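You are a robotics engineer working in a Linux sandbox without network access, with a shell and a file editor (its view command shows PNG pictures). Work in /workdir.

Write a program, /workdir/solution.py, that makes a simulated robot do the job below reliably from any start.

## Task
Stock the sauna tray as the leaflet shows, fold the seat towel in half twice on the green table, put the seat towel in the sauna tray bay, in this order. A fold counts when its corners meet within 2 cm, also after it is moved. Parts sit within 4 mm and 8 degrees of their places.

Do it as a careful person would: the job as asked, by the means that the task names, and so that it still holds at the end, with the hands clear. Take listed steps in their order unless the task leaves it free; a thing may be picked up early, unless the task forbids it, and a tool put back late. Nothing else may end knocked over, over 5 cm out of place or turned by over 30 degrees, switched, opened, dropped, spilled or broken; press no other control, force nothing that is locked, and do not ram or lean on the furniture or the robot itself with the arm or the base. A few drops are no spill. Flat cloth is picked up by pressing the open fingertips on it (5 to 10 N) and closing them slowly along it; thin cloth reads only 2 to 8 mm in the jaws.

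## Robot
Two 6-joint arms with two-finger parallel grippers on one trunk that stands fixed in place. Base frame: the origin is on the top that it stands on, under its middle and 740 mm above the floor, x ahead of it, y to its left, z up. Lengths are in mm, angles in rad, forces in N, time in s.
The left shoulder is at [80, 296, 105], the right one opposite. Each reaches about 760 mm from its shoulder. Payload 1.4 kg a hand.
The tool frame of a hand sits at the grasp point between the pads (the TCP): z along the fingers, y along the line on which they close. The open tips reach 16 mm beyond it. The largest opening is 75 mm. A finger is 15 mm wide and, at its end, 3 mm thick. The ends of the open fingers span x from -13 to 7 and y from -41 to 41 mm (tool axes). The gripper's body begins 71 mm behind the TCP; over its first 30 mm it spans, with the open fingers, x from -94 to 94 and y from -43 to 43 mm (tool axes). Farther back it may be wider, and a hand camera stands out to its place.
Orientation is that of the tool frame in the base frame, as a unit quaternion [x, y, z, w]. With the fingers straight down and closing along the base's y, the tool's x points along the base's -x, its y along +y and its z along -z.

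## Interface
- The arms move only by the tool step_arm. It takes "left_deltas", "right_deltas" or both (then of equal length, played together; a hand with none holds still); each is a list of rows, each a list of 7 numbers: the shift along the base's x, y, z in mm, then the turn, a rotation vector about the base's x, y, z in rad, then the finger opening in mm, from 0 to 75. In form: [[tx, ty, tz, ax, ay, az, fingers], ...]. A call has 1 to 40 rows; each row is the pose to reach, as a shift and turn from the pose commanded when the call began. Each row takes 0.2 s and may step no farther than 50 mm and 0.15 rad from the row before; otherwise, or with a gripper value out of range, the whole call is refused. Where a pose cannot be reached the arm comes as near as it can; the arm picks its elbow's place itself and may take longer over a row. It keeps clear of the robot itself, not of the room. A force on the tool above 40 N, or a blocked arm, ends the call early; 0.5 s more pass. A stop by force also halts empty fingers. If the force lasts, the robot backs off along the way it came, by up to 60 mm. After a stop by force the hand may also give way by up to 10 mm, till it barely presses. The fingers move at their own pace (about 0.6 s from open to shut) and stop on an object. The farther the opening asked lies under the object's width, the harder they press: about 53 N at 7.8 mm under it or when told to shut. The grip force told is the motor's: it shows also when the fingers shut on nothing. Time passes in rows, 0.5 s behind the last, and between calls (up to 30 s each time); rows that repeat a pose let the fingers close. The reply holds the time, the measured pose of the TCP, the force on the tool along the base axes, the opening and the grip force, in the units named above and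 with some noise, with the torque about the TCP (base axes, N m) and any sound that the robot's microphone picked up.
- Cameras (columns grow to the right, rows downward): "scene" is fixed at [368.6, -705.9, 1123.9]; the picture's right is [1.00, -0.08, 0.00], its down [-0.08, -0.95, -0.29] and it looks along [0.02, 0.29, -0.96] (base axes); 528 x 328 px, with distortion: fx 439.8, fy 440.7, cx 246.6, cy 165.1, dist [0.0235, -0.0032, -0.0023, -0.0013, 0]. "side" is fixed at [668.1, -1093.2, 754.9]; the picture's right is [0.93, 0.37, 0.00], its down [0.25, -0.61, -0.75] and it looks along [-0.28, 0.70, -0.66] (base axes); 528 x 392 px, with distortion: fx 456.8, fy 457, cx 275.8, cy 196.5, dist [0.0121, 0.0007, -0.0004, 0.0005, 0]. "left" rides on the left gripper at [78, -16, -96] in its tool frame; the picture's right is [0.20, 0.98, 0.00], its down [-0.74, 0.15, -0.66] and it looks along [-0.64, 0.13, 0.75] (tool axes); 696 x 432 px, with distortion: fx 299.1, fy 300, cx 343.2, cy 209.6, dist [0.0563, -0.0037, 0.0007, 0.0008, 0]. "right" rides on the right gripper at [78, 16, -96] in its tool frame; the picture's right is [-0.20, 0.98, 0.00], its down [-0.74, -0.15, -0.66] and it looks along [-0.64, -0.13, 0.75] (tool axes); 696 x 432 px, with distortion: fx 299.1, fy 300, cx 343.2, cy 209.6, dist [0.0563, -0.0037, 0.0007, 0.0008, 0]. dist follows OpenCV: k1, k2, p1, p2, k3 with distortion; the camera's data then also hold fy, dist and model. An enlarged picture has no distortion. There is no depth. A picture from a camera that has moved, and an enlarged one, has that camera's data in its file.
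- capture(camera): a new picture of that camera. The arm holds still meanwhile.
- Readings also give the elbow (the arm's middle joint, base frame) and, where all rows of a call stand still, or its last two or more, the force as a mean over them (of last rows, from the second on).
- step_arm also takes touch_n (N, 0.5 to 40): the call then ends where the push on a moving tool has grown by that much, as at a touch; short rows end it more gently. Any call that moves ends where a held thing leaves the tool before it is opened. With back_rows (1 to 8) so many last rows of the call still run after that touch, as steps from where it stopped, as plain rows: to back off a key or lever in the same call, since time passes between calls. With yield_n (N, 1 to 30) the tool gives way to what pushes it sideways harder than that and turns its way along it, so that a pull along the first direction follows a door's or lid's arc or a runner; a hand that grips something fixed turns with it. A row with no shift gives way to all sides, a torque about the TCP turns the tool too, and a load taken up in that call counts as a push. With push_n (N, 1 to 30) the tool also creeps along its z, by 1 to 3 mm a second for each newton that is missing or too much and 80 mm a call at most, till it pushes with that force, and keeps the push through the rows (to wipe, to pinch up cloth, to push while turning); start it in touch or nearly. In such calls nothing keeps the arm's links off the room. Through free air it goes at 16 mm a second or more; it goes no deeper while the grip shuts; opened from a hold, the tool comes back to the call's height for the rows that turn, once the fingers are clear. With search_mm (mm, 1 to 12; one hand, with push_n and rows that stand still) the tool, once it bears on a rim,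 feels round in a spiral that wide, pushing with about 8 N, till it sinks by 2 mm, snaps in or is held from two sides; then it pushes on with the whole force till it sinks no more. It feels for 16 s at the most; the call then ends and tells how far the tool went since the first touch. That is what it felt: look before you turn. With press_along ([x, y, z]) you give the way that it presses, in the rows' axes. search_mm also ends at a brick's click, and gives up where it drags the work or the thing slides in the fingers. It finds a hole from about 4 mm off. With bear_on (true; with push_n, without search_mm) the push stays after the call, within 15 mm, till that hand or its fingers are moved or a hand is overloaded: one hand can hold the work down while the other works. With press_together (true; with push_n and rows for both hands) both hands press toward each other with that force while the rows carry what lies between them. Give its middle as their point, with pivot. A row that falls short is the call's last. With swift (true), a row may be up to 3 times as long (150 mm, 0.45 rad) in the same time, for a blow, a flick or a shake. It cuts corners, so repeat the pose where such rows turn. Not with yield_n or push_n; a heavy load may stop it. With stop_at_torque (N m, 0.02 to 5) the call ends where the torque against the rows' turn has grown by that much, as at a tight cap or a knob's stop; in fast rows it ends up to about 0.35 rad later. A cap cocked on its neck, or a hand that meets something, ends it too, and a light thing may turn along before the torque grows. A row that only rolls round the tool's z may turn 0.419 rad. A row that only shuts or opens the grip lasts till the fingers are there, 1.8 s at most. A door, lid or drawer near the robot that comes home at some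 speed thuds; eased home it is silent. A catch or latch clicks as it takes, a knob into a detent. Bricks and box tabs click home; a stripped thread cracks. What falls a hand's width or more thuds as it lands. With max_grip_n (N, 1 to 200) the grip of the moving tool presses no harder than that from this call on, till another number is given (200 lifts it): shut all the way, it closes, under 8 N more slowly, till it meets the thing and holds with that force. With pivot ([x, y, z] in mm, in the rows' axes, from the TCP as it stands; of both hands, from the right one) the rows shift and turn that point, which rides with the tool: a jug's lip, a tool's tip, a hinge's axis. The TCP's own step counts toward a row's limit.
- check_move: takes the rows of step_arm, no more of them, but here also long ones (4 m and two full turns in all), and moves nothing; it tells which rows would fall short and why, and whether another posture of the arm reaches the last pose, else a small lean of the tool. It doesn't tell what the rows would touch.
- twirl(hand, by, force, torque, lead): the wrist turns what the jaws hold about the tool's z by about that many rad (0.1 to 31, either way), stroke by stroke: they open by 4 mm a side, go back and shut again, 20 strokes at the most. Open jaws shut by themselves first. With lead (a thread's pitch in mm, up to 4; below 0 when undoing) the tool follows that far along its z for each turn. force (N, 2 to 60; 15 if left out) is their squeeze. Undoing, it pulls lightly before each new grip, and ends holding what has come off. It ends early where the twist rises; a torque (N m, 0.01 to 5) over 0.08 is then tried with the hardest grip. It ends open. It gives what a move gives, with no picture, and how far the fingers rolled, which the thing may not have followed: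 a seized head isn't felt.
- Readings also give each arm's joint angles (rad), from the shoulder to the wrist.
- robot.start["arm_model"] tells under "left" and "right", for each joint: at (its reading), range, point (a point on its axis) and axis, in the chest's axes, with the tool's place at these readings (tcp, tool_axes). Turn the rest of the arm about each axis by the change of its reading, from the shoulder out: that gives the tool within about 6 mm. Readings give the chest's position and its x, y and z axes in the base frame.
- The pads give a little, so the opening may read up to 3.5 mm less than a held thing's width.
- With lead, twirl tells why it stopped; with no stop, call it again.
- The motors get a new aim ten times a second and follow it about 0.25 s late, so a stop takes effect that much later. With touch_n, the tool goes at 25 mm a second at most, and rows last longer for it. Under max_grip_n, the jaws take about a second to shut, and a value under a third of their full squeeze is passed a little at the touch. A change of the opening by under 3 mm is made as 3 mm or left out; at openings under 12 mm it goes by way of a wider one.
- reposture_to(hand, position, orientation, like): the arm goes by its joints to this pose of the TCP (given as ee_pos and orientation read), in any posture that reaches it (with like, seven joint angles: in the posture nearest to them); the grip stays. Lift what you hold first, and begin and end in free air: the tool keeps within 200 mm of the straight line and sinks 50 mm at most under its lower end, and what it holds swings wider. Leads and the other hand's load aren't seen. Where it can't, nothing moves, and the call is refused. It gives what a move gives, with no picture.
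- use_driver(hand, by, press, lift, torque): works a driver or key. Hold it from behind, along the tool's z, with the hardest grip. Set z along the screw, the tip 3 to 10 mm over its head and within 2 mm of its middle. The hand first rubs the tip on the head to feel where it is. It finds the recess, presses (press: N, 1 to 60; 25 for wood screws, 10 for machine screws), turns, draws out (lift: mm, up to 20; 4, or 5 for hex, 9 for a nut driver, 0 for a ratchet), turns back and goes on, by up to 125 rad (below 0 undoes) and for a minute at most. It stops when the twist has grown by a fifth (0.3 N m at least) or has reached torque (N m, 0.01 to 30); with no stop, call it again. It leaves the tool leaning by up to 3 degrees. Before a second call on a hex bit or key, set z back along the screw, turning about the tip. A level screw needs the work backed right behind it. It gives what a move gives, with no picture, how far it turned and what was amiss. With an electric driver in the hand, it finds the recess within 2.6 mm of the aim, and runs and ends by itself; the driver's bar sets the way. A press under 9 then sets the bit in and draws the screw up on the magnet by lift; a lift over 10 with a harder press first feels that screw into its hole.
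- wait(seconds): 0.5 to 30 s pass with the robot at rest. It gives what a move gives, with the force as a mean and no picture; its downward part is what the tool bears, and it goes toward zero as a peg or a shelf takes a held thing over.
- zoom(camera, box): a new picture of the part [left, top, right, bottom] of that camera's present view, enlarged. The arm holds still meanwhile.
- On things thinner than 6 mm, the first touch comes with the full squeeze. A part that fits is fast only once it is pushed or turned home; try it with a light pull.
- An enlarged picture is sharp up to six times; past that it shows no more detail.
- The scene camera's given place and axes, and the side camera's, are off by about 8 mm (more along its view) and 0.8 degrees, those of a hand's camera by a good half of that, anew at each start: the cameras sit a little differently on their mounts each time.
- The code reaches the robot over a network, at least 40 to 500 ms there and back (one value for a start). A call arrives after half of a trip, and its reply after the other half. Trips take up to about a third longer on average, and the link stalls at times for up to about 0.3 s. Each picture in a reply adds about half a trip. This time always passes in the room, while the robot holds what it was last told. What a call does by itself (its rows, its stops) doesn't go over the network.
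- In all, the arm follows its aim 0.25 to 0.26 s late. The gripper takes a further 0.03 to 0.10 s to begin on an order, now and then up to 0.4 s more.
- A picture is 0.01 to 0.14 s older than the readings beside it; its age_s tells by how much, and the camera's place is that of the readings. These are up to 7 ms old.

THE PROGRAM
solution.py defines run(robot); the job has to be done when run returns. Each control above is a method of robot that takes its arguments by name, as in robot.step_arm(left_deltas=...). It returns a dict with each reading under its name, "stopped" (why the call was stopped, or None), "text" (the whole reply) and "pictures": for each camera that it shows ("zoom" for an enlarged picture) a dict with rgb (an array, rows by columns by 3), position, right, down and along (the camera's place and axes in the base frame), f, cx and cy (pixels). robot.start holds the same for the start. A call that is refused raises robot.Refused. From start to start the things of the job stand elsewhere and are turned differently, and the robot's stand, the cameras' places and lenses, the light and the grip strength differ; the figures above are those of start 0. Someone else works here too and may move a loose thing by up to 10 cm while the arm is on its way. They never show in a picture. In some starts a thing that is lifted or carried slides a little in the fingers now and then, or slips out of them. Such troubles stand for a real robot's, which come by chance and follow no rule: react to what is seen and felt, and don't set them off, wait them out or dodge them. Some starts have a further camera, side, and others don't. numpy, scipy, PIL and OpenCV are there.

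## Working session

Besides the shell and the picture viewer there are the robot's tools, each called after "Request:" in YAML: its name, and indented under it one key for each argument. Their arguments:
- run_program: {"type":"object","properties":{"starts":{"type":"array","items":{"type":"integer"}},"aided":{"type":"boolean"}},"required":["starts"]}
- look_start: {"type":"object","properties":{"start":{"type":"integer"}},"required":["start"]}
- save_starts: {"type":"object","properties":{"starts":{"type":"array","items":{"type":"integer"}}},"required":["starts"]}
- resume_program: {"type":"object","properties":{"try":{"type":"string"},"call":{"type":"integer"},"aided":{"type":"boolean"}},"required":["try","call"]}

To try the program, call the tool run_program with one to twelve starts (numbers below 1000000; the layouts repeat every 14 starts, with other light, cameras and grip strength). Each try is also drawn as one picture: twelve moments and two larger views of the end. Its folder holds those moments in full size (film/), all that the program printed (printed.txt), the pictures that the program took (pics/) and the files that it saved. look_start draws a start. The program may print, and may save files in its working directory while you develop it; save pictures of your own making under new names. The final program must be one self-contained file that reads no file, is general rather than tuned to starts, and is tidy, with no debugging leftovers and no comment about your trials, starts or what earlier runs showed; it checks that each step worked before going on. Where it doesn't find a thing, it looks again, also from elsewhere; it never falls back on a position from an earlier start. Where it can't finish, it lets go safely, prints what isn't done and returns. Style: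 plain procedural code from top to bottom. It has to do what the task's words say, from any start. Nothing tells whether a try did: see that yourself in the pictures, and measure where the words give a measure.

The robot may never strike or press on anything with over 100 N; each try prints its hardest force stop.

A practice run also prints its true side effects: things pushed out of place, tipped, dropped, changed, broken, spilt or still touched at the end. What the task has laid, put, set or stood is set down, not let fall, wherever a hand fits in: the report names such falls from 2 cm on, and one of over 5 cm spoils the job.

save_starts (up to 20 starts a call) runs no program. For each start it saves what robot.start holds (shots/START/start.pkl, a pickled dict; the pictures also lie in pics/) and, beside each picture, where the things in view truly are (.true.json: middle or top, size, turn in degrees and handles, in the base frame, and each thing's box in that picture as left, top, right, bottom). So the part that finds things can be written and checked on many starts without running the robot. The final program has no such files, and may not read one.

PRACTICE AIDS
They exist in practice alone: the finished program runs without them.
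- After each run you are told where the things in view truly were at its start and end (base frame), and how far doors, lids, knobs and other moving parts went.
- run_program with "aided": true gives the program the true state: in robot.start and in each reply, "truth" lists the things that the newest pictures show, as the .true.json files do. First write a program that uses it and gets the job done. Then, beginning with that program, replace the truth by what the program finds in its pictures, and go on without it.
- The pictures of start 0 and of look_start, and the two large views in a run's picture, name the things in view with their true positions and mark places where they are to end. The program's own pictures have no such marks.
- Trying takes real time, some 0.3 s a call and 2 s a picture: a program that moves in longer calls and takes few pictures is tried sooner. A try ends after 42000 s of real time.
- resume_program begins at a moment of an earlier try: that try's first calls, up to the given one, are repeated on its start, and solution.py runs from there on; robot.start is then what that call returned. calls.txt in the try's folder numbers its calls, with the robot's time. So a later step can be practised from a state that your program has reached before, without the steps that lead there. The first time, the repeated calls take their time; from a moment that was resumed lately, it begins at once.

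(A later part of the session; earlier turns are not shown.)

```bash
cd /workdir && cat dev/src/90_cloth.py
```

```text
# ---------------------------------------------------------------- seeing the towel

TOWEL_SIDES, TOWEL_THICKNESS = np.array([335.0, 390.0]), 5.0


def towel_outline(job, hand, layers=1):
    """The towel's outline, anticlockwise, in the hand camera's view: rows 2 mm apart of x, y, z and if it is a true edge."""
    view = look(job, hand)
    note_room(job, view)
    view.scale = view.lens[0, 0] / view.pose[2, 3]
    mask, blind = towel_mask(job, view)
    pixels = max(cv2.findContours(mask, cv2.RETR_EXTERNAL, cv2.CHAIN_APPROX_NONE)[0], key=len)[:, 0]
    true_edge = 1 - cv2.dilate(blind, np.ones((9, 9)), borderValue=1)[pixels[:, 1], pixels[:, 0]]
    rows = np.c_[unproject(view, cv2.blur(np.float32(pixels), (1, 5)), 0), true_edge]
    rows = rows[::1 if cv2.contourArea(np.float32(rows[:, :2]), True) > 0 else -1]
    to_camera = view.pose[:3, 3] - rows[:, :3]
    hindmost = np.cross(np.roll(rows, -4, 0)[:, :3] - np.roll(rows, 4, 0)[:, :3], to_camera)[:, 2:] > 0
    rows[:, :2] += to_camera[:, :2] / to_camera[:, 2:] * np.where(hindmost, layers + 0.3, 0.3) * TOWEL_THICKNESS
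    along = np.r_[0, np.cumsum(np.minimum(norm(np.diff(rows[:, :2], axis=0), axis=1), 20))]
    rows[:, 2] = layers * TOWEL_THICKNESS
    return np.stack([np.interp(np.arange(0, along[-1], 2), along, column) for column in rows.T], 1)


def corner_at(edge, index):
    """The corner near a point of the outline: its place, its two edges' directions, and how far each runs straight."""
    lines, runs = [], []
    for way in (-1, 1):
        rows = edge[(index + way * np.arange(6, 110)) % len(edge)]
        dx, dy, x, y = cv2.fitLine(np.float32(rows[:20, :2]), cv2.DIST_HUBER, 0, 0.01, 0.01)[:, 0]
        start, direction = np.array([x, y, rows[0, 2]]), np.array([dx, dy, 0]) * np.sign((rows[19] - rows[0])[:2] @ [dx, dy])
        off = norm(np.cross(rows[:, :3] - start, direction), axis=1)
        lines.append((start, direction))
        runs.append(12 + 2 * np.cumprod((off < 3 + 0.2 * np.arange(len(rows))) & (rows[:, 3] > 0.5)).sum())
    (a, along_a), (b, along_b) = lines
    point = a + along_a * np.linalg.lstsq(np.c_[along_a, -along_b], b - a, rcond=None)[0][0]
    inward = unit(np.cross([0, 0, 1], edge[(index + 14) % len(edge), :3] - edge[index - 14, :3]))
    square = abs(along_a @ along_b) < 0.35 and norm(point - edge[index, :3]) < 12 and min(runs) > 35
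    return SimpleNamespace(point=point if square else edge[index, :3], square=square, runs=np.array(runs), layers=round(point[2] / TOWEL_THICKNESS),
                           edges=np.array([along_a, along_b]), inward=unit(along_a + along_b) if square else inward,
                           merit=square - 2 * abs(along_a @ along_b) + min(*runs, 80) / 80)


def farthest(edge, direction):
    """The corner that sticks out most in a direction."""
    return corner_at(edge, np.where(edge[:, 3] > 0.5, edge[:, :3] @ direction, -np.inf).argmax())


def tips_of(edge):
    """The corners of the outline, the most like a corner of the towel's own first."""
    back, ahead = unit(edge[:, :3] - np.roll(edge, 12, 0)[:, :3]), unit(np.roll(edge, -12, 0)[:, :3] - edge[:, :3])
    bend = np.arctan2(np.cross(back, ahead)[:, 2], (back * ahead).sum(1)) * (edge[:, 3] > 0.5)
    peaks = np.flatnonzero((bend > 0.7) & (bend == np.max([np.roll(bend, k) for k in range(-15, 16)], 0)))
    return sorted((corner_at(edge, index) for index in peaks), key=lambda tip: -tip.merit)


# ---------------------------------------------------------------- handling cloth

TIP_LENGTH, PINCH_OPENING, PINCH_FORCE = 16.0, 54.0, 7
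RADIAL = np.nan


def within_reach(job, hand, poses, leans=np.arange(0, 1.8, 0.02)):
    """Joint readings for the poses, each tipped outward as far as it takes to reach it."""
    places = poses[..., None, :3, 3]
    outward = shift(*np.moveaxis(places, -1, 0)) @ turn(2, heading(places - arm_foot(hand)))
    q = joints_for(job, hand, outward @ turn(1, -leans) @ inv(outward) @ poses[..., None, :, :])
    first = np.minimum(joint_room(q, 4), 0.08).argmax(-1)
    return np.take_along_axis(q, first[..., None, None], -2)[..., 0, :]


def stop_pose(hand, frame, stop):
    """The upright tool pose for a stop: a point in the frame and the hand's heading there, or RADIAL."""
    point = apply(frame, np.array([stop[:3]], float))[..., 0, :]
    return tool_at(point, heading(point - arm_foot(hand)) if np.isnan(stop[3]) else heading(frame[..., :3, 0]) + stop[3], 0)


def mirrored(hand, stops):
    """Stops that are given for the left hand, for either hand."""
    return np.array(stops, float) * [1, -SIDE[hand], 1, -SIDE[hand]]


def both_hands(stops):
    return {hand: mirrored(hand, stops) for hand in SIDE}


def overlook(job, hand, points):
    """Take a hand's camera to where it sees as many of the points as it can, from as steeply above as it can."""
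    near = np.clip(0.7 * norm(np.ptp(points, axis=0)), 220, 380)
    postures = viewpoints(job, hand, points.mean(0), near, near + 240, points)
    score = outlook(true_links(job, hand, postures)[3] @ mount(job, hand), points) - 0.03 * abs(postures - joints_now(job, hand)).sum(1)
    travel(job, hand, postures[(score + job.rng.uniform(0, 0.05, len(score))).argmax()], 14)


def roomiest(job, xs, ys, yaws, stops):
    """Of these frames on the table, one near the middle in which the hands have room at their stops: x, y, z, heading, tilt."""
    places, room = grid(xs, ys, yaws), 15
    frames = shift(places[:, 0], places[:, 1], 0) @ turn(2, places[:, 2])
    for hand in SIDE:
        for *point, yaw, tilt in stops[hand]:
            q = joints_for(job, hand, frames @ tool_at(point, yaw, tilt))
            room = np.minimum(room, own_clearance(job, hand, q, 30, solids_but(job))[0])
    return frames[(room - abs(places - places.mean(0)) @ [0.1, 0.1, 30]).argmax()]


def prepare_desk(job):
    """Look round the table in front of the robot, learn the left arm's errors, and choose where to work.

    The towel is spread on the desk, and folded on the bench; the x of both frames points away from the robot.
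    """
    overlook(job, "right", places_round((300, 120), 150, 150))
    note_room(job, look(job, "right"))
    calibrate_left(job, np.array([330, -150, 0]))
    job.wall_foot = job.wall_foot[::4]
    overlook(job, "left", places_round((300, 120), 150, 150))
    note_room(job, look(job, "left"))
    job.towel_places, job.towel = places_round(inv(job.towel.inverse)[:2, 3], 120, 120), None
    place_frames(job)


def place_frames(job):
    job.desk = roomiest(job, np.arange(120, 181, 10), np.arange(-160, -79, 10), [0.1, 0.2, 0.3],
                        {"left": [(40, 150, 16, -2.5, 0), (290, 160, 32, -1.05, 0.3)],
                         "right": [(40, -150, 16, -1.4, 0), (290, -160, 32, 1.05, 0.3)]})
    job.bench = roomiest(job, np.arange(107, 148, 10), np.arange(-115, -44, 10), np.arange(-0.54, -0.33, 0.05),
                         {"left": [(10, 10, 27, -0.93, 0), (24, 180, 16, -2.45, 0), (315, 185, 37, -0.69, 0.55)],
                          "right": [(313, 22, 27, 0.17, 0), (24, 15, 16, 2.98, 0), (311, 10, 37, 0.16, 0.38)]})


def holds_cloth(job, hand):
    return 1.0 < gap(job, hand) < 35 and job.arms[hand].opening == 0


def glide(job, goals, step=22):
    """Move along straight lines through each hand's poses, if there is room."""
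    paths, bodies = {}, {hand: np.vstack(body_now(job, hand))[None] for hand in SIDE}
    for hand, poses in goals.items():
        corners = [tool_now(job, hand), *poses]
        paths[hand] = within_reach(job, hand, np.vstack([blend(a, b, 8) for a, b in zip(corners, corners[1:])]))
        room, bodies[hand] = own_clearance(job, hand, paths[hand], gap(job, hand), solids_but(job, "towel"))
        room = np.minimum(room, (bodies[hand][..., 2] - bodies[hand][..., 3]).min(-1))
        if room.min() < min(room[0], 0) - 3:
            raise Trouble(f"no room for the {hand} arm to move the towel")
    if apart(bodies["left"][:, ::2], bodies["right"][:, ::2]).min() < 15:
        raise Trouble("the arms would meet")
    follow(job, paths, step)


def draw(job, goals, step=22):
    """Glide with the cloth in the fingers."""
    glide(job, goals, step)
    if not all(holds_cloth(job, hand) for hand in goals):
        raise Trouble("the towel slipped out of the fingers")


def sweep(job, ways, frame=None, step=22):
    """Take the cloth through each hand's stops, which are given in the desk's frame or another."""
    frame = job.desk if frame is None else frame
    draw(job, {hand: [stop_pose(hand, frame, stop) for stop in stops] for hand, stops in ways.items()}, step)


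def plan_pinch(job, hand, tip, yaws, depth):
    """The roomiest way to pinch the cloth so deep inside a tip of its outline; the first headings are liked best.

    The inner fingertip pins the cloth. The outer one, which is set lower, sweeps the edge against it.
    """
    openings, sway = np.r_[np.linspace(min(depth + 22, 75), 13, 8), 0, 0, 0], 0.07 + 0.07 * tip.layers
    half = np.maximum(openings - 6, 0)[:, None] / 2
    rank, tilt = grid(np.arange(len(yaws)), np.arange(0, 0.61, 0.1)).T
    tips = tool_at((tip.point + depth * tip.inward) * [1, 1, 0], np.take(yaws, rank.astype(int)), tilt)
    side = np.sign(tips[:, :3, 1] @ tip.inward)
    poses = (shift(0, 0, 7 * np.sin(tilt) + half * np.sin(sway)) @ tips @ shift(0, -side * half, 0)
             @ turn(0, -side * sway) @ shift(0, 0, -TIP_LENGTH))
    q = joints_for(job, hand, shift(0, 0, [[8], [45], [8]]) @ poses[[0, 0, -1]])
    room = clearance(job, hand, q, openings[0], solids_but(job, "towel")).min(0)
    score = np.where(room > 0, np.minimum(room, 6) - 8 * tilt - 0.7 * rank, -np.inf)
    if not np.isfinite(score.max()):
        raise Trouble(f"the {hand} hand has no room to pinch the towel")
    return SimpleNamespace(hand=hand, tip=tip, poses=poses[:, score.argmax()], openings=openings, score=score.max())


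def across(direction):
    """Headings at which the fingers close about along a direction, the truest first."""
    return heading(direction) + grid([0, -0.35, 0.35, -0.7, 0.7], [-np.pi / 2, np.pi / 2]).sum(1)


def pinch(job, plan):
    """Press the open fingertips on the cloth and close them along it. Gives whether they hold it.

    The plan gains the grip: the pose in which the shut fingers stand on the cloth as it lay.
    """
    hand, start, opening = plan.hand, plan.poses[0], plan.openings[0]
    follow(job, {hand: straight(job, hand, shift(0, 0, 32) @ start, shift(0, 0, 14) @ start)}, 10, {hand: opening})
    settle(job, hand, shift(0, 0, 14) @ start, 1.5, 2)
    press = {"push_n": PINCH_FORCE, "press_along": [0, 0, -1]}
    for rows in (8, 4, 4, 4):
        height = tool_now(job, hand)[2, 3]
        set_fingers(job, hand, [opening] * rows, **press)
        if height - tool_now(job, hand)[2, 3] < 1.5:
            break
    plan.grip = shift(*(tool_now(job, hand) - start)[:2, 3], 0) @ plan.poses[-1]
    play(job, {hand: reachable(job, hand, plan.poses @ inv(start) @ tool_now(job, hand))}, {hand: plan.openings}, **press)
    if job.reading[hand + "_grasp_force"] < 40:
        for force in (40, 200):
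            set_fingers(job, hand, [0] * 3, max_grip_n=force)
    return holds_cloth(job, hand)


def release(job, hand):
    """Lower the cloth to the table, open the fingers and lift them off."""
    tool = tool_now(job, hand)
    if holds_cloth(job, hand) and tool[2, 3] > 36:
        sweep(job, {hand: [(*tool[:2, 3], 32, heading(tool[:3, 1]) - np.pi / 2)]}, np.eye(4), 14)
    set_fingers(job, hand, [20, 35, PINCH_OPENING])
    glide(job, {hand: [shift(0, 0, 75) @ tool_now(job, hand)]}, 15)


def survey_towel(job, first, layers=1):
    """The outline of the towel, which is looked for where it was last seen or laid, and again if some of it is out of sight."""
    edges = []
    for hand in (first, OTHER[first], first):
        park(job, OTHER[hand])
        overlook(job, hand, job.towel_places)
        edges.append(towel_outline(job, hand, layers))
        edge = max(edges, key=lambda edge: edge[:, 3].mean())
        job.towel_places = edge[::20, :3] + np.where(edge[::20, 3:] > 0.5, 10, 40) * unit(edge[::20, :3] - edge[:, :3].mean(0))
        if edge[:, 3].mean() > 0.85:
            break
    park(job, hand)
    return edge


def closer_look(job, hand, tip):
    """The tip as the hand's camera now sees it."""
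    edge = towel_outline(job, hand, tip.layers)
    edge[:, 3] *= norm(edge[:, :3] - tip.point, axis=1) < 60
    closer = farthest(edge, -tip.inward)
    return closer if edge[:, 3].any() and (closer.square or not tip.square) else tip


def take_tip(job, hand, tip, yaws):
    """Pinch the towel by a tip of its outline, with all its layers. Gives the plan that worked."""
    if not holds_cloth(job, OTHER[hand]):
        park(job, OTHER[hand])
    for depth in np.array([28, 35, 43]) + 3 * tip.layers:
        travel(job, hand, joints_for(job, hand, shift(0, 0, 45) @ plan_pinch(job, hand, tip, yaws, depth).poses[0]), 75)
        tip = closer_look(job, hand, tip)
        plan = plan_pinch(job, hand, tip, yaws, depth)
        if pinch(job, plan) and gap(job, hand) > 2 * tip.layers - 1:
            return plan
        release(job, hand)
    raise Trouble("the fingers missed the towel")
```

```bash
cd /workdir && cat dev/src/92_spreading.py dev/src/95_folding.py dev/src/99_run.py
```

```text
# ---------------------------------------------------------------- spreading the towel

def desk_place(job, hand):
    return (inv(job.desk) @ tool_now(job, hand))[:3, 3]


def half_span(job):
    return norm(desk_place(job, "left") - desk_place(job, "right")) / 2


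def edge_frame(tips):
    """The frame on the table midway between the left and right hand's tips; x is square to the edge, ahead of the hands."""
    left, right = tips["left"].point, tips["right"].point
    return shift(*(left + right)[:2] / 2, 0) @ turn(2, heading(left - right) - np.pi / 2)


def corners_of(edge, frame, end):
    """For each hand, the outline's corner on its side, at the frame's near end (-1) or far end (1)."""
    return {hand: farthest(edge, frame[:3, :3] @ [end, -SIDE[hand], 0]) for hand in SIDE}


def span(tips):
    return norm(tips["left"].point - tips["right"].point)


def choose_tips(job, edge):
    """A tip for each hand, most likely the two ends of a short edge; or one for one hand if no two can be taken."""
    options = {hand: [] for hand in SIDE}
    for tip in tips_of(edge)[:6]:
        for hand in SIDE:
            with suppress(Trouble):
                options[hand].append((tip, tip.merit + 0.05 * plan_pinch(job, hand, tip, across(tip.inward), 31).score + job.rng.uniform(0, 0.4)))
    choices = [({hand: tip}, merit - 5) for hand in SIDE for tip, merit in options[hand]]
    for left, left_merit in options["left"]:
        for right, right_merit in options["right"]:
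            tips = {"left": left, "right": right}
            askew = np.arccos(edge_frame(tips)[:3, 0] @ job.desk[:3, 0])
            if span(tips) > 170 and askew < 1.7:
                choices.append((tips, left_merit + right_merit - 0.4 * askew - 3 * (span(tips) > TOWEL_SIDES[0] + 20)))
    if not choices:
        raise Trouble("the towel lies out of reach")
    return max(choices, key=lambda choice: choice[1])[0]


def stretch(job):
    """Lift the towel with both hands and part them till the cloth holds them back. Gives half their distance."""
    sweep(job, both_hands([(60, min(half_span(job), 125), 410, -1.05)]), step=30)
    lags = []
    while half_span(job) < 250 and (len(lags) < 2 or lags[-1] < 7):
        wanted = half_span(job) + 14
        sweep(job, both_hands([(60, wanted, 410, -1.05)]), step=8)
        lags.append(wanted - half_span(job))
    sweep(job, both_hands([(40, half_span(job) - sum(lags[-2:]) - 6, 410, -1.05)]))
    return half_span(job)


def lay_out(job, tips):
    """Let the towel hang from its tips, and draw it away from the robot so that its lower part trails on the table."""
    for hand, tip in tips.items():
        take_tip(job, hand, tip, across(tip.inward))
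    sweep(job, {hand: [(*desk_place(job, hand)[:2], 70, RADIAL)] for hand in tips})
    job.towel_places = apply(job.desk, grid([20, 290], [-180, 180], [0]))
    half = stretch(job) if len(tips) == 2 else 0
    stops = [(x, half, z, -1.05) for x, z in [(40, 410), (40, 345), (170, 290), (250, 200), (280, 100), (290, 32)]]
    sweep(job, {hand: mirrored(hand, stops) for hand in tips})
    for hand in tips:
        release(job, hand)


def spread(job):
    """Lay the towel out till a short edge lies straight, with both its corners flat, towards the robot. Gives the corners."""
    for _ in range(7):
        edge = survey_towel(job, "left")
        corners = corners_of(edge, job.desk, -1)
        if (all(corner.square and corner.runs.min() > 50 for corner in corners.values())
                and abs(span(corners) - TOWEL_SIDES[0]) < 18 and edge_frame(corners)[:3, 0] @ job.desk[:3, 0] > 0.9):
            return corners
        lay_out(job, choose_tips(job, edge))
    raise Trouble("the towel would not lie flat")


# ---------------------------------------------------------------- folding the towel

MIRROR_X, MIRROR_Y = np.diag([-1.0, 1, 1, 1]), np.diag([1.0, -1, 1, 1])
PACKET = TOWEL_SIDES / 2


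def take_edge(job, corners, yaws):
    """Pinch a corner with each hand, at headings near those given in the edge's frame. Gives that frame and the grips in it."""
    ahead = heading(edge_frame(corners)[:3, 0])
    plans = {hand: take_tip(job, hand, corners[hand], ahead + yaws[hand] + np.array([0, 0.15, -0.15])) for hand in SIDE}
    frame = edge_frame({hand: plan.tip for hand, plan in plans.items()})
    return frame, {hand: shift(0, -2 * SIDE[hand], 0) @ inv(frame) @ plan.grip for hand, plan in plans.items()}


def move_edge(job, grips, frames, step=22):
    draw(job, {hand: frames @ grip for hand, grip in grips.items()}, step)


def sight_corners(job, frame, end, corners, layers):
    """Better the corners at an end of the frame by what each hand's own camera sees."""
    for hand in SIDE:
        corner = corners_of(towel_outline(job, hand, layers), frame, end)[hand]
        if corner.square:
            corners[hand] = corner


def let_down(job, inwards):
    """Open the fingers with the inner ones at rest, so that the corners fall outward, and lift the hands off."""
    openings = np.linspace(14, 44, 4)
    tools = {hand: tool_now(job, hand) for hand in inwards}
    poses = {hand: tools[hand] @ shift(0, -np.sign(inward @ tools[hand][:3, 1]) * (openings - 4) / 2, 0) for hand, inward in inwards.items()}
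    play(job, {hand: within_reach(job, hand, path) for hand, path in poses.items()}, dict.fromkeys(inwards, openings))
    glide(job, {hand: [shift(0, 0, 70) @ path[-1]] for hand, path in poses.items()}, 14)


def close_fold(job, grips, end, lower):
    """Set the corners in the fingers on the lower ones, and let go."""
    frame, rest = edge_frame(lower), 2 * lower["left"].layers * TOWEL_THICKNESS + 1
    move_edge(job, grips, frame @ shift([-30 * end, 0], 0, [rest + 30, rest + 13]), 10)
    move_edge(job, grips, frame @ shift([0], 0, [rest]), 5)
    let_down(job, {hand: frame[:3, :3] @ [-end, SIDE[hand], 0] for hand in SIDE})


def turning(hand, grip, share, tilt):
    """The grip turned a share of the way to facing the other hand, and tipped by tilt or more, both about the fingertips."""
    tips, tilt = grip @ shift(0, 0, TIP_LENGTH), np.maximum(tilt + np.arcsin(grip[2, 0]), 0)
    yaw = share * (SIDE[hand] * np.pi / 2 - heading(-grip[:3, 0]))
    return shift(*tips[:3, 3]) @ turn(2, yaw) @ shift(*-tips[:3, 3]) @ tips @ turn(1, -tilt) @ shift(0, 0, -TIP_LENGTH)


def first_fold(job, corners):
    """Hang the towel by its short edge, lay its lower half across the bench, and bring the edge back over it."""
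    picked, grips = take_edge(job, corners, {"left": -2.5, "right": -1.4})
    grips["left"] = turning("left", grips["left"], 0, 0.2)
    start, lower = job.bench @ shift(PACKET[0], 0, 0) @ turn(2, np.pi / 2), {}
    move_edge(job, grips, picked @ shift([20, 40, 30], 0, [90, 220, 400]))
    job.towel_places = apply(job.bench, grid([-15, 350], [-15, 210], [0]))
    move_edge(job, grips, blend(picked @ shift(30, 0, 400), start @ shift(-110, -40, 400), 3)[1:], 16)
    move_edge(job, grips, start @ shift([-80, 40, 210], [-35, 0, 0], [360, 335, 190]), 16)
    sight_corners(job, start, -1, lower, 1)
    move_edge(job, grips, start @ shift([60], 0, [80]), 16)
    sight_corners(job, start, -1, lower, 1)
    if len(lower) < 2 or abs(span(lower) - TOWEL_SIDES[0]) > 22:
        raise Trouble("the towel's lower corners do not lie flat")
    close_fold(job, grips, -1, lower)


def second_fold(job, near, far):
    """Turn the near half of the strip over onto the far half; the hands turn with the corners, to their own mirror image."""
    picked, grips = take_edge(job, near, {"left": -2.45, "right": 2.98})
    rising = {hand: shift([40, 95, 143], 0, [34, 89, 110]) @ turning(hand, grip, np.array([0.1, 0.6, 1]), np.array([0.25, 0.55, 0.6]))
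              for hand, grip in grips.items()}
    draw(job, {hand: [*picked @ poses, edge_frame(far) @ MIRROR_X @ poses[1] @ MIRROR_Y] for hand, poses in rising.items()}, 16)
    grips = {hand: MIRROR_X @ turning(hand, grip, 0, 0.38) @ MIRROR_Y for hand, grip in grips.items()}
    move_edge(job, grips, edge_frame(far) @ shift([-60], 0, [75]), 16)
    sight_corners(job, edge_frame(far), 1, far, 2)
    job.towel_places = apply(edge_frame(far), grid([-190, 15], [-115, 115], [0]))
    close_fold(job, grips, 1, far)


def inspect_fold(job, layers, size):
    """The near and far corners of the folded towel, if its outline is a rectangle of about this size."""
    edge = survey_towel(job, "right", layers)
    near, far = corners_of(edge, job.bench, -1), corners_of(edge, job.bench, 1)
    sides = np.array([[norm(far[hand].point - near[hand].point) for hand in SIDE], [span(near), span(far)]])
    return near, far, sides


# ---------------------------------------------------------------- the job

def prepare(job):
    """Clear the scene camera's view, find everything, and learn the right arm's errors."""
    if tool_now(job, "right")[1, 3] > -450:
        rise(job, "right")
    follow(job, {"right": np.array([joints_now(job, "right"), PARKED["right"]])})
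    survey(job)
    shift_world(job, calibrate(job) @ inv(job.tray))


def run(robot):
    job = begin(robot)
    prepare(job)
    for name in PARTS:
        stock(job, name)
```

```bash
cd /workdir && cat dev/src/10_geometry.py dev/src/15_body.py dev/src/40_arms.py dev/src/50_planning.py
```

```text
"""Stock the sauna tray, fold the seat towel in half twice and lay it in the tray's bay.

Lengths are in mm, angles in rad. A pose is a 4 x 4 matrix; most helpers also take stacks of them.
"""
from contextlib import suppress
from types import SimpleNamespace

import cv2
import numpy as np
from numpy.linalg import inv, norm
from scipy.optimize import least_squares
from scipy.spatial.transform import Rotation


# ---------------------------------------------------------------- poses

def turn(axis, angle):
    """A rotation about x, y or z (axis 0, 1 or 2)."""
    angle = np.asarray(angle, float)
    i, j = (axis + 1) % 3, (axis + 2) % 3
    T = np.zeros(angle.shape + (4, 4))
    T[..., axis, axis] = T[..., 3, 3] = 1
    T[..., i, i] = T[..., j, j] = np.cos(angle)
    T[..., j, i] = np.sin(angle)
    T[..., i, j] = -np.sin(angle)
    return T


def shift(x, y, z):
    point = np.stack(np.broadcast_arrays(x, y, z), -1)
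    T = np.tile(np.eye(4), point.shape[:-1] + (1, 1))
    T[..., :3, 3] = point
    return T


def to_pose(vector):
    """The pose for a shift and a rotation vector."""
    vector = np.asarray(vector, float)
    T = shift(vector[..., 0], vector[..., 1], vector[..., 2])
    T[..., :3, :3] = Rotation.from_rotvec(vector[..., 3:].reshape(-1, 3)).as_matrix().reshape(T[..., :3, :3].shape)
    return T


def to_vector(T):
    rotation = Rotation.from_matrix(T[..., :3, :3].reshape(-1, 3, 3)).as_rotvec()
    return np.concatenate([T[..., :3, 3], rotation.reshape(T.shape[:-2] + (3,))], -1)


def apply(T, points):
    return points @ np.swapaxes(T[..., :3, :3], -1, -2) + T[..., None, :3, 3]


def unit(vector):
    return vector / np.maximum(norm(vector, axis=-1, keepdims=True), 1e-9)


def heading(vector):
    return np.arctan2(vector[..., 1], vector[..., 0])


def grid(*axes):
    """Every combination of the given values, one in a row."""
    return np.stack(np.meshgrid(*axes, indexing="ij"), -1).reshape(-1, len(axes)).astype(float)


def blend(start, end, steps):
    """Poses on the straight line from start to end, both included."""
    share = np.linspace(0, 1, steps + 1)[:, None]
    poses = to_pose(share * to_vector(inv(start) @ end))
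    return start @ poses


# ---------------------------------------------------------------- the arms

SIDE = {"left": -1.0, "right": 1.0}
OTHER = {"left": "right", "right": "left"}
JOINT_LOW = np.array([-2.583, -1.536, 0.5, -1.536, 0.1, -2.059])
JOINT_HIGH = np.array([3.019, 2.059, 3.054, 1.536, 3.04, 2.059])
UPPER_ARM, FOREARM, WRIST_DROP, TOOL_OFFSET = 264.0, (245.0, 60.0), 74.0, (44.0, 166.3)
DOWN = turn(1, np.pi)


def arm_foot(hand):
    return np.array([60.0, -300.0 * SIDE[hand], 105.0])


def links(hand, q):
    """The poses of upper arm, forearm, wrist and tool for the joint angles q."""
    side = SIDE[hand]
    upper = shift(*arm_foot(hand)) @ turn(2, side * q[..., 0]) @ shift(20, 0, 0) @ turn(1, q[..., 1])
    fore = upper @ shift(0, 0, UPPER_ARM) @ turn(1, q[..., 2] - np.pi / 2)
    wrist = fore @ shift(FOREARM[0], 0, FOREARM[1]) @ turn(1, q[..., 3] - np.pi / 2)
    tool = wrist @ shift(0, 0, -WRIST_DROP) @ turn(0, side * (np.pi / 2 - q[..., 4])) @ turn(2, -side * q[..., 5])
    return upper, fore, wrist, tool @ shift(-TOOL_OFFSET[0], 0, -TOOL_OFFSET[1]) @ DOWN


def inverse_kinematics(hand, T):
    """The elbow-up joint angles for a tool pose; NaN where it is out of reach."""
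    side = SIDE[hand]
    wrist = T[..., :3, :] @ np.array([-TOOL_OFFSET[0], 0, -TOOL_OFFSET[1], 1]) - arm_foot(hand)
    yaw = heading(wrist)
    M = turn(2, -yaw) @ T @ DOWN
    pitch = np.arctan2(M[..., 0, 2], M[..., 2, 2])
    sway = np.arcsin(np.clip(M[..., 1, 2], -1, 1))
    roll = np.arctan2(M[..., 1, 0], M[..., 1, 1])
    out = norm(wrist[..., :2], axis=-1) - 20 + WRIST_DROP * np.sin(pitch)
    up = wrist[..., 2] + WRIST_DROP * np.cos(pitch)
    fore = norm(FOREARM)
    cosine = (out ** 2 + up ** 2 - UPPER_ARM ** 2 - fore ** 2) / (2 * UPPER_ARM * fore)
    bend = np.arccos(np.where(abs(cosine) < 1, cosine, np.nan))
    shoulder = np.arctan2(out, up) - np.arctan2(fore * np.sin(bend), UPPER_ARM + fore * np.cos(bend))
    elbow = bend + np.arctan2(FOREARM[1], FOREARM[0])
    return np.stack([side * yaw, shoulder, elbow, pitch - shoulder - elbow + np.pi,
                     np.pi / 2 + side * sway, -side * roll], -1)


def joint_room(q, count=6):
    """How far the first so many joints stay from their limits."""
    return np.nan_to_num(np.minimum(q - JOINT_LOW, JOINT_HIGH - q)[..., :count].min(-1), nan=-1.0)


def tool_at(point, yaw, tilt, roll=0.0):
    """Fingers down at a point, tipped forward by tilt towards the heading yaw, then rolled."""
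    point = np.asarray(point, float)
    place = shift(point[..., 0], point[..., 1], point[..., 2])
    return place @ turn(2, yaw) @ turn(1, -np.asarray(tilt)) @ turn(2, roll) @ DOWN


def spheres(start, end, count):
    """Rows of centre and radius along a line."""
    return np.linspace(start, end, count, dtype=float)


def moved(T, balls):
    centres = apply(T, balls[:, :3])
    return np.concatenate([centres, np.broadcast_to(balls[:, 3:], centres.shape[:-1] + (1,))], -1)


def hand_spheres(hand, opening):
    """The convex pieces of a hand in its tool frame, each as rows of centre and radius."""
    slices = [(14, -8, 2, 3), (4, -16, 3, 3), (-8, -27, 5, 4), (-22, -39, 7, 4), (-38, -56, 10, 4), (-55, -82, 13, 4)]
    finger = [spheres((7 - r, opening / 2 + r, z, r), (back + r, opening / 2 + r, z, r), n) for z, back, r, n in slices]
    fingers = [np.vstack(rows) * [1, side, 1, 1] for side in (-1, 1) for rows in (finger[:4], finger[3:])]
    rail = np.c_[grid(np.linspace(-82, -7, 4), np.linspace(-31, 31, 4), [-82]), np.full(16, 15)]
    motor = np.vstack([spheres((-44, 0, -112, 32), (-44, 0, -170, 38), 4), spheres((-80, -14, -108, 17), (-80, 14, -108, 17), 2)])
    camera = np.array([[86, 17 * SIDE[hand], -110, 20.0]])
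    return fingers + [rail, motor, camera, spheres((-10, 0, -125, 8), (75, 14 * SIDE[hand], -122, 8), 7)]


# Upper arm, forearm and wrist in their own frames, and the foot that they stand on.
LINK_SPHERES = [np.vstack([[0, 0, 0, 54], np.c_[grid([0], [-14, 14], np.linspace(38, UPPER_ARM, 7)), np.full(14, 33)]]),
                np.vstack([spheres((0, 0, 0, 45), (60, 0, 60, 42), 3), spheres((100, 0, 60, 38), (245, 0, 60, 40), 5)]),
                np.vstack([spheres((0, 0, 0, 40), (65, 0, -WRIST_DROP, 40), 4), [[25, 0, -WRIST_DROP, 38]]])]
FOOT_SPHERES = spheres((0, 0, -75, 55), (0, 0, 0, 55), 3)


# ---------------------------------------------------------------- the real arms and their cameras

class Trouble(Exception):
    """A step did not work."""


# An arm's errors: offsets of its six joints, a shift of its foot, and shift and turn of its camera on the mount.
ERROR_SPREAD = np.r_[[0.012] * 3, [0.04] * 3, [4] * 3, 4, 4, 7, [0.008] * 3]
MID_POSTURE = np.array([-0.2, 0.07, 1.73, 1.34, 1.57, -0.2])


def foot_shift(hand, errors):
    """The foot's shift, reckoned so that the joints' offsets leave the tool in place in the middle of its reach."""
    drift = links(hand, MID_POSTURE + errors[:6])[3] - links(hand, MID_POSTURE)[3]
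    return shift(*errors[6:9] - drift[:3, 3])


def true_links(job, hand, q):
    errors = job.arms[hand].errors
    return foot_shift(hand, errors) @ np.array(links(hand, q + errors[:6]))


def joints_for(job, hand, T):
    """The joint readings at which the tool truly has this pose."""
    errors = job.arms[hand].errors
    return inverse_kinematics(hand, inv(foot_shift(hand, errors)) @ T) - errors[:6]


def joints_now(job, hand):
    return np.delete(job.reading[hand + "_joint angles"], 2)


def tool_now(job, hand):
    return true_links(job, hand, joints_now(job, hand))[3]


def mount(job, hand):
    return job.arms[hand].mount @ to_pose(job.arms[hand].errors[9:])


def gap(job, hand):
    return job.reading[hand + "_finger_gap"]


def holding(job):
    """Whether the right hand's opening still fits the part that it took."""
    return job.load is not None and job.load.width - 6 < gap(job, "right") < job.load.width + 3


def body_now(job, hand):
    """The convex pieces of an arm as it stands."""
    *arm, tool = true_links(job, hand, joints_now(job, hand))
    pieces = [moved(T, balls) for T, balls in zip(arm, LINK_SPHERES)] + [moved(shift(*arm_foot(hand)), FOOT_SPHERES)]
    return [moved(tool, balls) for balls in hand_spheres(hand, gap(job, hand))] + pieces


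def play(job, paths, openings=None, **options):
    """Run paths of joint readings, one row for each posture. Gives why they were stopped, if they were."""
    count = len(next(iter(paths.values())))
    for first in range(0, count, 20):
        rows = {}
        for hand, path in paths.items():
            start, poses = links(hand, joints_now(job, hand))[3], links(hand, path[first:first + 20])[3]
            fingers = np.broadcast_to((openings or {}).get(hand, job.arms[hand].opening), count)[first:first + 20]
            rows[hand] = np.c_[poses[:, :3, 3] - start[:3, 3], to_vector(poses @ inv(start))[:, 3:], fingers]
            job.arms[hand].opening = fingers[-1]
        lead = int(max(max(norm(row[0, :3]) / 48, norm(row[0, 3:6]) / 0.14) for row in rows.values()))
        ramp = np.c_[np.outer(np.arange(1, lead + 1) / (lead + 1), np.ones(6)), np.ones(lead)]
        deltas = {hand + "_deltas": np.vstack([ramp * row[0], row]).tolist() for hand, row in rows.items()}
        job.reading = job.robot.step_arm(**deltas, **options)
        if job.load and not holding(job):
            raise Trouble(f"the {job.load.name} slipped in the fingers")
        if job.reading["stopped"]:
            return job.reading["stopped"]
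    return None


def paced(paths, step):
    """The paths in as many even rows as it takes for no tool to go faster than step in a row."""
    length = 0
    for hand, path in paths.items():
        poses = links(hand, path)[3]
        moves = to_vector(inv(poses[:-1]) @ poses[1:])
        turns = np.maximum(norm(moves[:, 3:], axis=1), 0.7 * abs(np.diff(path, axis=0)).max(1))
        length = np.maximum(length, np.maximum(norm(moves[:, :3], axis=1), 320 * turns) + 1e-6)
    along = np.r_[0, np.cumsum(length)]
    at = np.linspace(0, along[-1], int(along[-1] / step) + 2)[1:]
    return {hand: np.stack([np.interp(at, along, joint) for joint in path.T], 1) for hand, path in paths.items()}


def reachable(job, hand, poses):
    """The joint path through these tool poses."""
    path = joints_for(job, hand, poses)
    if np.maximum(joint_room(path), joint_room(path + [0, 0, 0.2, 0, 0, 0])).min() < -0.02:
        raise Trouble(f"the {hand} hand can't reach along its way")
    return path


def straight(job, hand, *goals):
    """The joint path that takes the tool along straight lines through these poses."""
    corners = [tool_now(job, hand), *goals]
    return reachable(job, hand, np.vstack([blend(a, b, 12) for a, b in zip(corners, corners[1:])]))


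def follow(job, paths, step=30, openings=None):
    """Go along joint paths on which nothing should be met."""
    stopped = play(job, paced(paths, step), openings)
    if stopped:
        raise Trouble(f"the arm {stopped.split(';')[0]}")
    for hand, path in paths.items():
        if norm((true_links(job, hand, path[-1])[3] - tool_now(job, hand))[:3, 3]) > 30:
            raise Trouble(f"the {hand} arm fell short of its goal")


def settle(job, hand, goal, tolerance=0.8, tries=4):
    """Make up for the joints' friction till the tool stands at the goal."""
    for _ in range(tries):
        error = to_vector(inv(goal) @ tool_now(job, hand))
        if max(norm(error[:3]), 80 * norm(error[3:])) < tolerance:
            break
        follow(job, {hand: straight(job, hand, goal)}, 15)


def set_fingers(job, hand, openings, **options):
    openings = np.atleast_1d(openings)
    return play(job, {hand: np.tile(joints_now(job, hand), (len(openings), 1))}, {hand: openings}, **options)


def look(job, camera, points=None):
    """A view from a camera, enlarged on the points if there are any, with its true pose and the robot masked out."""
    if points is None:
        view = make_view(job.robot.capture(camera=camera)["pictures"][camera])
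    else:
        whole = job.cameras[camera]
        whole.pose = job.scene_pose if camera == "scene" else tool_now(job, camera) @ mount(job, camera)
        pixels = np.clip(project(whole, points), 0, whole.size)
        half = whole.size / 2 * np.clip((np.ptp(pixels, axis=0) / whole.size).max(), 1 / 6, 1)
        middle = np.clip((pixels.min(0) + pixels.max(0)) / 2, half, whole.size - half)
        box = np.clip(np.r_[middle - half, middle + half], 0, np.tile(whole.size, 2)).tolist()
        view = make_view(job.robot.zoom(camera=camera, box=box)["pictures"]["zoom"])
    view.pose = job.scene_pose if camera == "scene" else tool_now(job, camera) @ mount(job, camera)
    if points is not None:
        view.scale = view.lens[0, 0] / norm(np.mean(points, 0) - view.pose[:3, 3])
    directions = unit(grid(*[(-1, 0, 1)] * 3))
    for hand in SIDE:
        pieces = body_now(job, hand)
        for balls in pieces[:5] if hand == camera else pieces:
            margin = 1.5 if hand == camera else 10
            hide(view, (balls[:, None, :3] + (balls[:, None, 3:] + margin) * directions).reshape(-1, 3))
    return view


# ---------------------------------------------------------------- keeping clear

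def solid(pose, size, radius=0.0):
    """A box with rounded upright edges that stands on the pose."""
    return SimpleNamespace(inverse=inv(pose @ shift(0, 0, size[2] / 2)).astype(np.float32),
                           half=np.float32(size) / 2, radius=np.float32(radius))


def part_solid(name, pose):
    part = PARTS[name]
    return solid(pose, part.size, part.size[0] / 2 if part.round else 2)


def pocket_pose(job, name):
    return job.tray @ shift(*PARTS[name].pocket, TRAY_FLOOR)


def tray_solids(job):
    """The block with the pockets and the three walls of the bay."""
    width, depth, top = TRAY_SIZE
    wall, block = (width - BAY_SIZE[0]) / 2, depth / 2 + BAY_MIDDLE[1] - BAY_SIZE[1] / 2
    boxes = [(0, (block - depth) / 2, width, block), (0, (depth - wall) / 2, width, wall),
             ((width - wall) / 2, 0, wall, depth), ((wall - width) / 2, 0, wall, depth)]
    return [solid(job.tray @ shift(x, y, 0), (*size, top)) for x, y, *size in boxes]


def ground(job, points):
    """The height of table, bay or pocket block under the points."""
    flat = (points[..., :2] - job.tray[:2, 3]) @ job.tray[:2, :2]
    in_bay = (abs(flat - BAY_MIDDLE) < np.array(BAY_SIZE) / 2).all(-1)
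    return np.where(in_bay, TRAY_FLOOR, TRAY_SIZE[2] * (abs(flat) < np.array(TRAY_SIZE[:2]) / 2).all(-1))


def solids_but(job, *names):
    """The room, the tray, the towel and the parts, without the named ones. A lost part may be in its pocket."""
    lying = [name for name in PARTS if not job.load or name != job.load.name]
    things = {name: part_solid(name, job.poses.get(name, pocket_pose(job, name))) for name in lying}
    things.update(job.fixtures, towel=job.towel)
    return [thing for name, thing in things.items() if thing and name not in names] + tray_solids(job)


def distance(balls, solids):
    """How far each set of spheres stays from the solids."""
    centres = balls[..., :3].reshape(-1, 3).astype(np.float32)
    nearest = np.full(len(centres), 200, np.float32)
    for thing in solids:
        x, y, z = abs(thing.inverse[:3, :3] @ centres.T + thing.inverse[:3, 3:]) - thing.half[:, None]
        x, y = x + thing.radius, y + thing.radius
        flat = np.sqrt(np.maximum(x, 0) ** 2 + np.maximum(y, 0) ** 2) + np.minimum(np.maximum(x, y), 0) - thing.radius
        outside = np.sqrt(np.maximum(flat, 0) ** 2 + np.maximum(z, 0) ** 2)
        nearest = np.minimum(nearest, outside + np.minimum(np.maximum(flat, z), 0))
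    return (nearest.reshape(balls.shape[:-1]) - balls[..., 3]).min(-1)


def apart(balls, others):
    """How far each set of spheres stays from another."""
    a, b = balls[..., :3], others[..., :3]
    squares = (a ** 2).sum(-1)[..., None] + (b ** 2).sum(-1)[..., None, :] - 2 * a @ np.swapaxes(b, -1, -2)
    return (np.sqrt(np.maximum(squares, 0)) - balls[..., 3:] - others[..., None, :, 3]).min((-1, -2))


def own_clearance(job, hand, q, opening, solids, load=None):
    """How far the arm and its load (spheres in the tool's frame) stay from solids and itself; and all its spheres."""
    upper, fore, wrist, tool = true_links(job, hand, np.nan_to_num(q))
    fingers = moved(tool, np.vstack(hand_spheres(hand, opening) + ([] if load is None else [load])))
    base = moved(upper, LINK_SPHERES[0])
    arm = np.concatenate([fingers, moved(fore, LINK_SPHERES[1]), moved(wrist, LINK_SPHERES[2])], -2)
    return np.min([distance(arm, solids), 2 * distance(base[..., 1:, :], solids),
                   apart(fingers, base[..., LINK_SPHERES[0][:, 2] < 180, :]) - 2,
                   apart(fingers, moved(shift(*arm_foot(hand)), FOOT_SPHERES)) + 3,
                   400 * joint_room(q)], 0), np.concatenate([arm, base], -2)


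def clearance(job, hand, q, opening, solids, load=None):
    """How far the arm and its load stay from everything, in each posture."""
    room, whole = own_clearance(job, hand, q, opening, solids, load)
    floor = np.minimum(ground(job, whole[..., 0, :]), TRAY_FLOOR)
    other = np.vstack(body_now(job, OTHER[hand])[4:])[::2]
    return np.min([room, (whole[..., 2] - whole[..., 3]).min(-1) + 6 - floor, apart(whole[..., ::3, :], other) - 15], 0)


def stations(path):
    """Postures along a joint path, closer together near its ends, and about how far the tool has gone at each."""
    along = 350 * np.r_[0, np.cumsum(norm(np.diff(path, axis=0) * [1, 1, 1, 0.7, 0.7, 0.4], axis=1))] + np.linspace(0, 1, len(path))
    near = np.minimum([0, 4, 10, 19, 32], along[-1] * np.arange(5) / 26)
    at = np.r_[near, np.linspace(near[-1], along[-1] - near[-1], 22)[1:-1], along[-1] - near[::-1]]
    return np.c_[np.stack([np.interp(at, along, joint) for joint in path.T], 1), at]


def route(job, hand, start, goal, opening, solids, load=None):
    """A joint path that bends round whatever stands between two postures."""
    share = np.linspace(0, 1, 41)
    line = start + np.sin(share[:, None] * np.pi / 2) ** 2 * (goal - start)
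    bends = np.sin(np.pi * np.outer(share, [1, 2, 3]))
    ends = clearance(job, hand, line[[0, -1]], opening, solids, load)
    if ends[1] < -3:
        raise Trouble(f"no room for the {hand} arm at its goal")
    rng, best = np.random.default_rng(0), np.zeros((3, 6))
    for attempt, spread in enumerate([0, 0.06, 0.12, 0.08, 0.04, 0.03] + [0.3, 0.15, 0.08, 0.04] * 5):
        weights = best * rng.uniform(0.7, 1, (50 if spread else 1, 1, 1))
        weights += spread * rng.normal(size=weights.shape) * [[1], [0.5], [0.3]]
        weights[0] = best
        paths = np.array([stations(path) for path in line + bends @ weights])
        paths, gone = paths[..., :6], paths[..., 6]
        wanted = np.minimum(np.minimum(ends[0] + 0.25 * gone, ends[1] + 0.25 * (gone[:, -1:] - gone)), 28)
        room = clearance(job, hand, paths, opening, solids, load)
        lack = np.maximum(wanted - room, 0) + 3 * np.maximum(np.minimum(wanted, 8) - room, 0)
        tool = true_links(job, hand, paths)[3][..., :3, 3]
        risk = np.maximum(tool[..., 2] - 320, 0) / 10 + (0 if load is None else np.maximum(40 - on_table(job, tool), 0) / 5)
        i = ((lack ** 2 + risk ** 2).sum(1) + 300 * (weights ** 2).sum((1, 2))).argmin()
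        best, enough = weights[i], 25 if attempt == 0 else 6 if attempt == 25 else 16
        if (attempt == 0 or attempt % 4 == 1 < attempt) and (room[i] > np.minimum(wanted[i] - 4, enough)).all():
            if clearance(job, hand, paced({hand: paths[i]}, 8)[hand], opening, solids, load).min() > min(*ends, 8) - 2.5:
                return paths[i]
    raise Trouble(f"no free way for the {hand} arm")


def travel(job, hand, goal, opening=None, load=None):
    """Take the arm to a posture; an opening is made on the way."""
    wide = max(gap(job, hand), opening or 0)
    path = route(job, hand, joints_now(job, hand), goal, wide, solids_but(job), load)
    follow(job, {hand: path}, 33, None if opening is None else {hand: opening})


def outlook(cameras, points):
    """How well hand cameras see the points: all of them past the shut fingers, and from steeply above."""
    x, y, z = np.moveaxis(apply(inv(cameras), points), -1, 0)
    free = np.minimum.reduce([1.05 * z - abs(x), y + 0.66 * z, np.maximum(abs(x) - 0.12 * z, 0) - 0.1 * z - y])
    seen = np.minimum(free / 60, 0.3)
    return seen.mean(1) + seen.min(1) + unit(cameras[:, None, :3, 3] - points)[..., 2].mean(1)


def viewpoints(job, hand, point, near, far, spread=None):
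    """Postures in which the hand is well clear and its camera sees a point past the fingers.

    With points that are spread round it, only those that overlook them well are given, the best first.
    """
    low, high, count = [-0.7, -0.6, -1.1, near, -0.3, -0.5], [0.7, 1.0, 1.1, far, 0.3, -0.2], 2500
    if spread is not None:
        low, high, count = [-0.7, -0.6, -1.9, near, -0.65, -0.45], [0.7, 1.2, 1.9, far, 0.65, -0.1], 20000
    yaw, tilt, roll, reach, column, row = np.random.default_rng(1).uniform(low, high, (count, 6)).T
    tools = tool_at(np.zeros((count, 3)), heading(point - arm_foot(hand)) + yaw, tilt, roll)
    sight_line = reach[:, None] * unit(np.c_[column, row, np.ones(count)])
    tools[:, :3, 3] = point - apply(tools @ mount(job, hand), sight_line[:, None])[:, 0]
    q = joints_for(job, hand, tools)
    usable = (joint_room(q) > 0.1) & (q[:, 1] > -0.6) & (tools[:, 2, 3] > 140)
    q = q[usable]
    if spread is not None:
        q = q[np.argsort(-outlook(tools[usable] @ mount(job, hand), spread))[:600]]
    room = clearance(job, hand, q, 75, solids_but(job))
    q = q[room > np.clip(room.max(initial=0) - 8, 10, 35)]
    if not len(q):
        raise Trouble(f"the {hand} camera can't get a view")
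    return q


def nearest(postures, q):
    return postures[abs(postures - q).max(1).argmin()]
```

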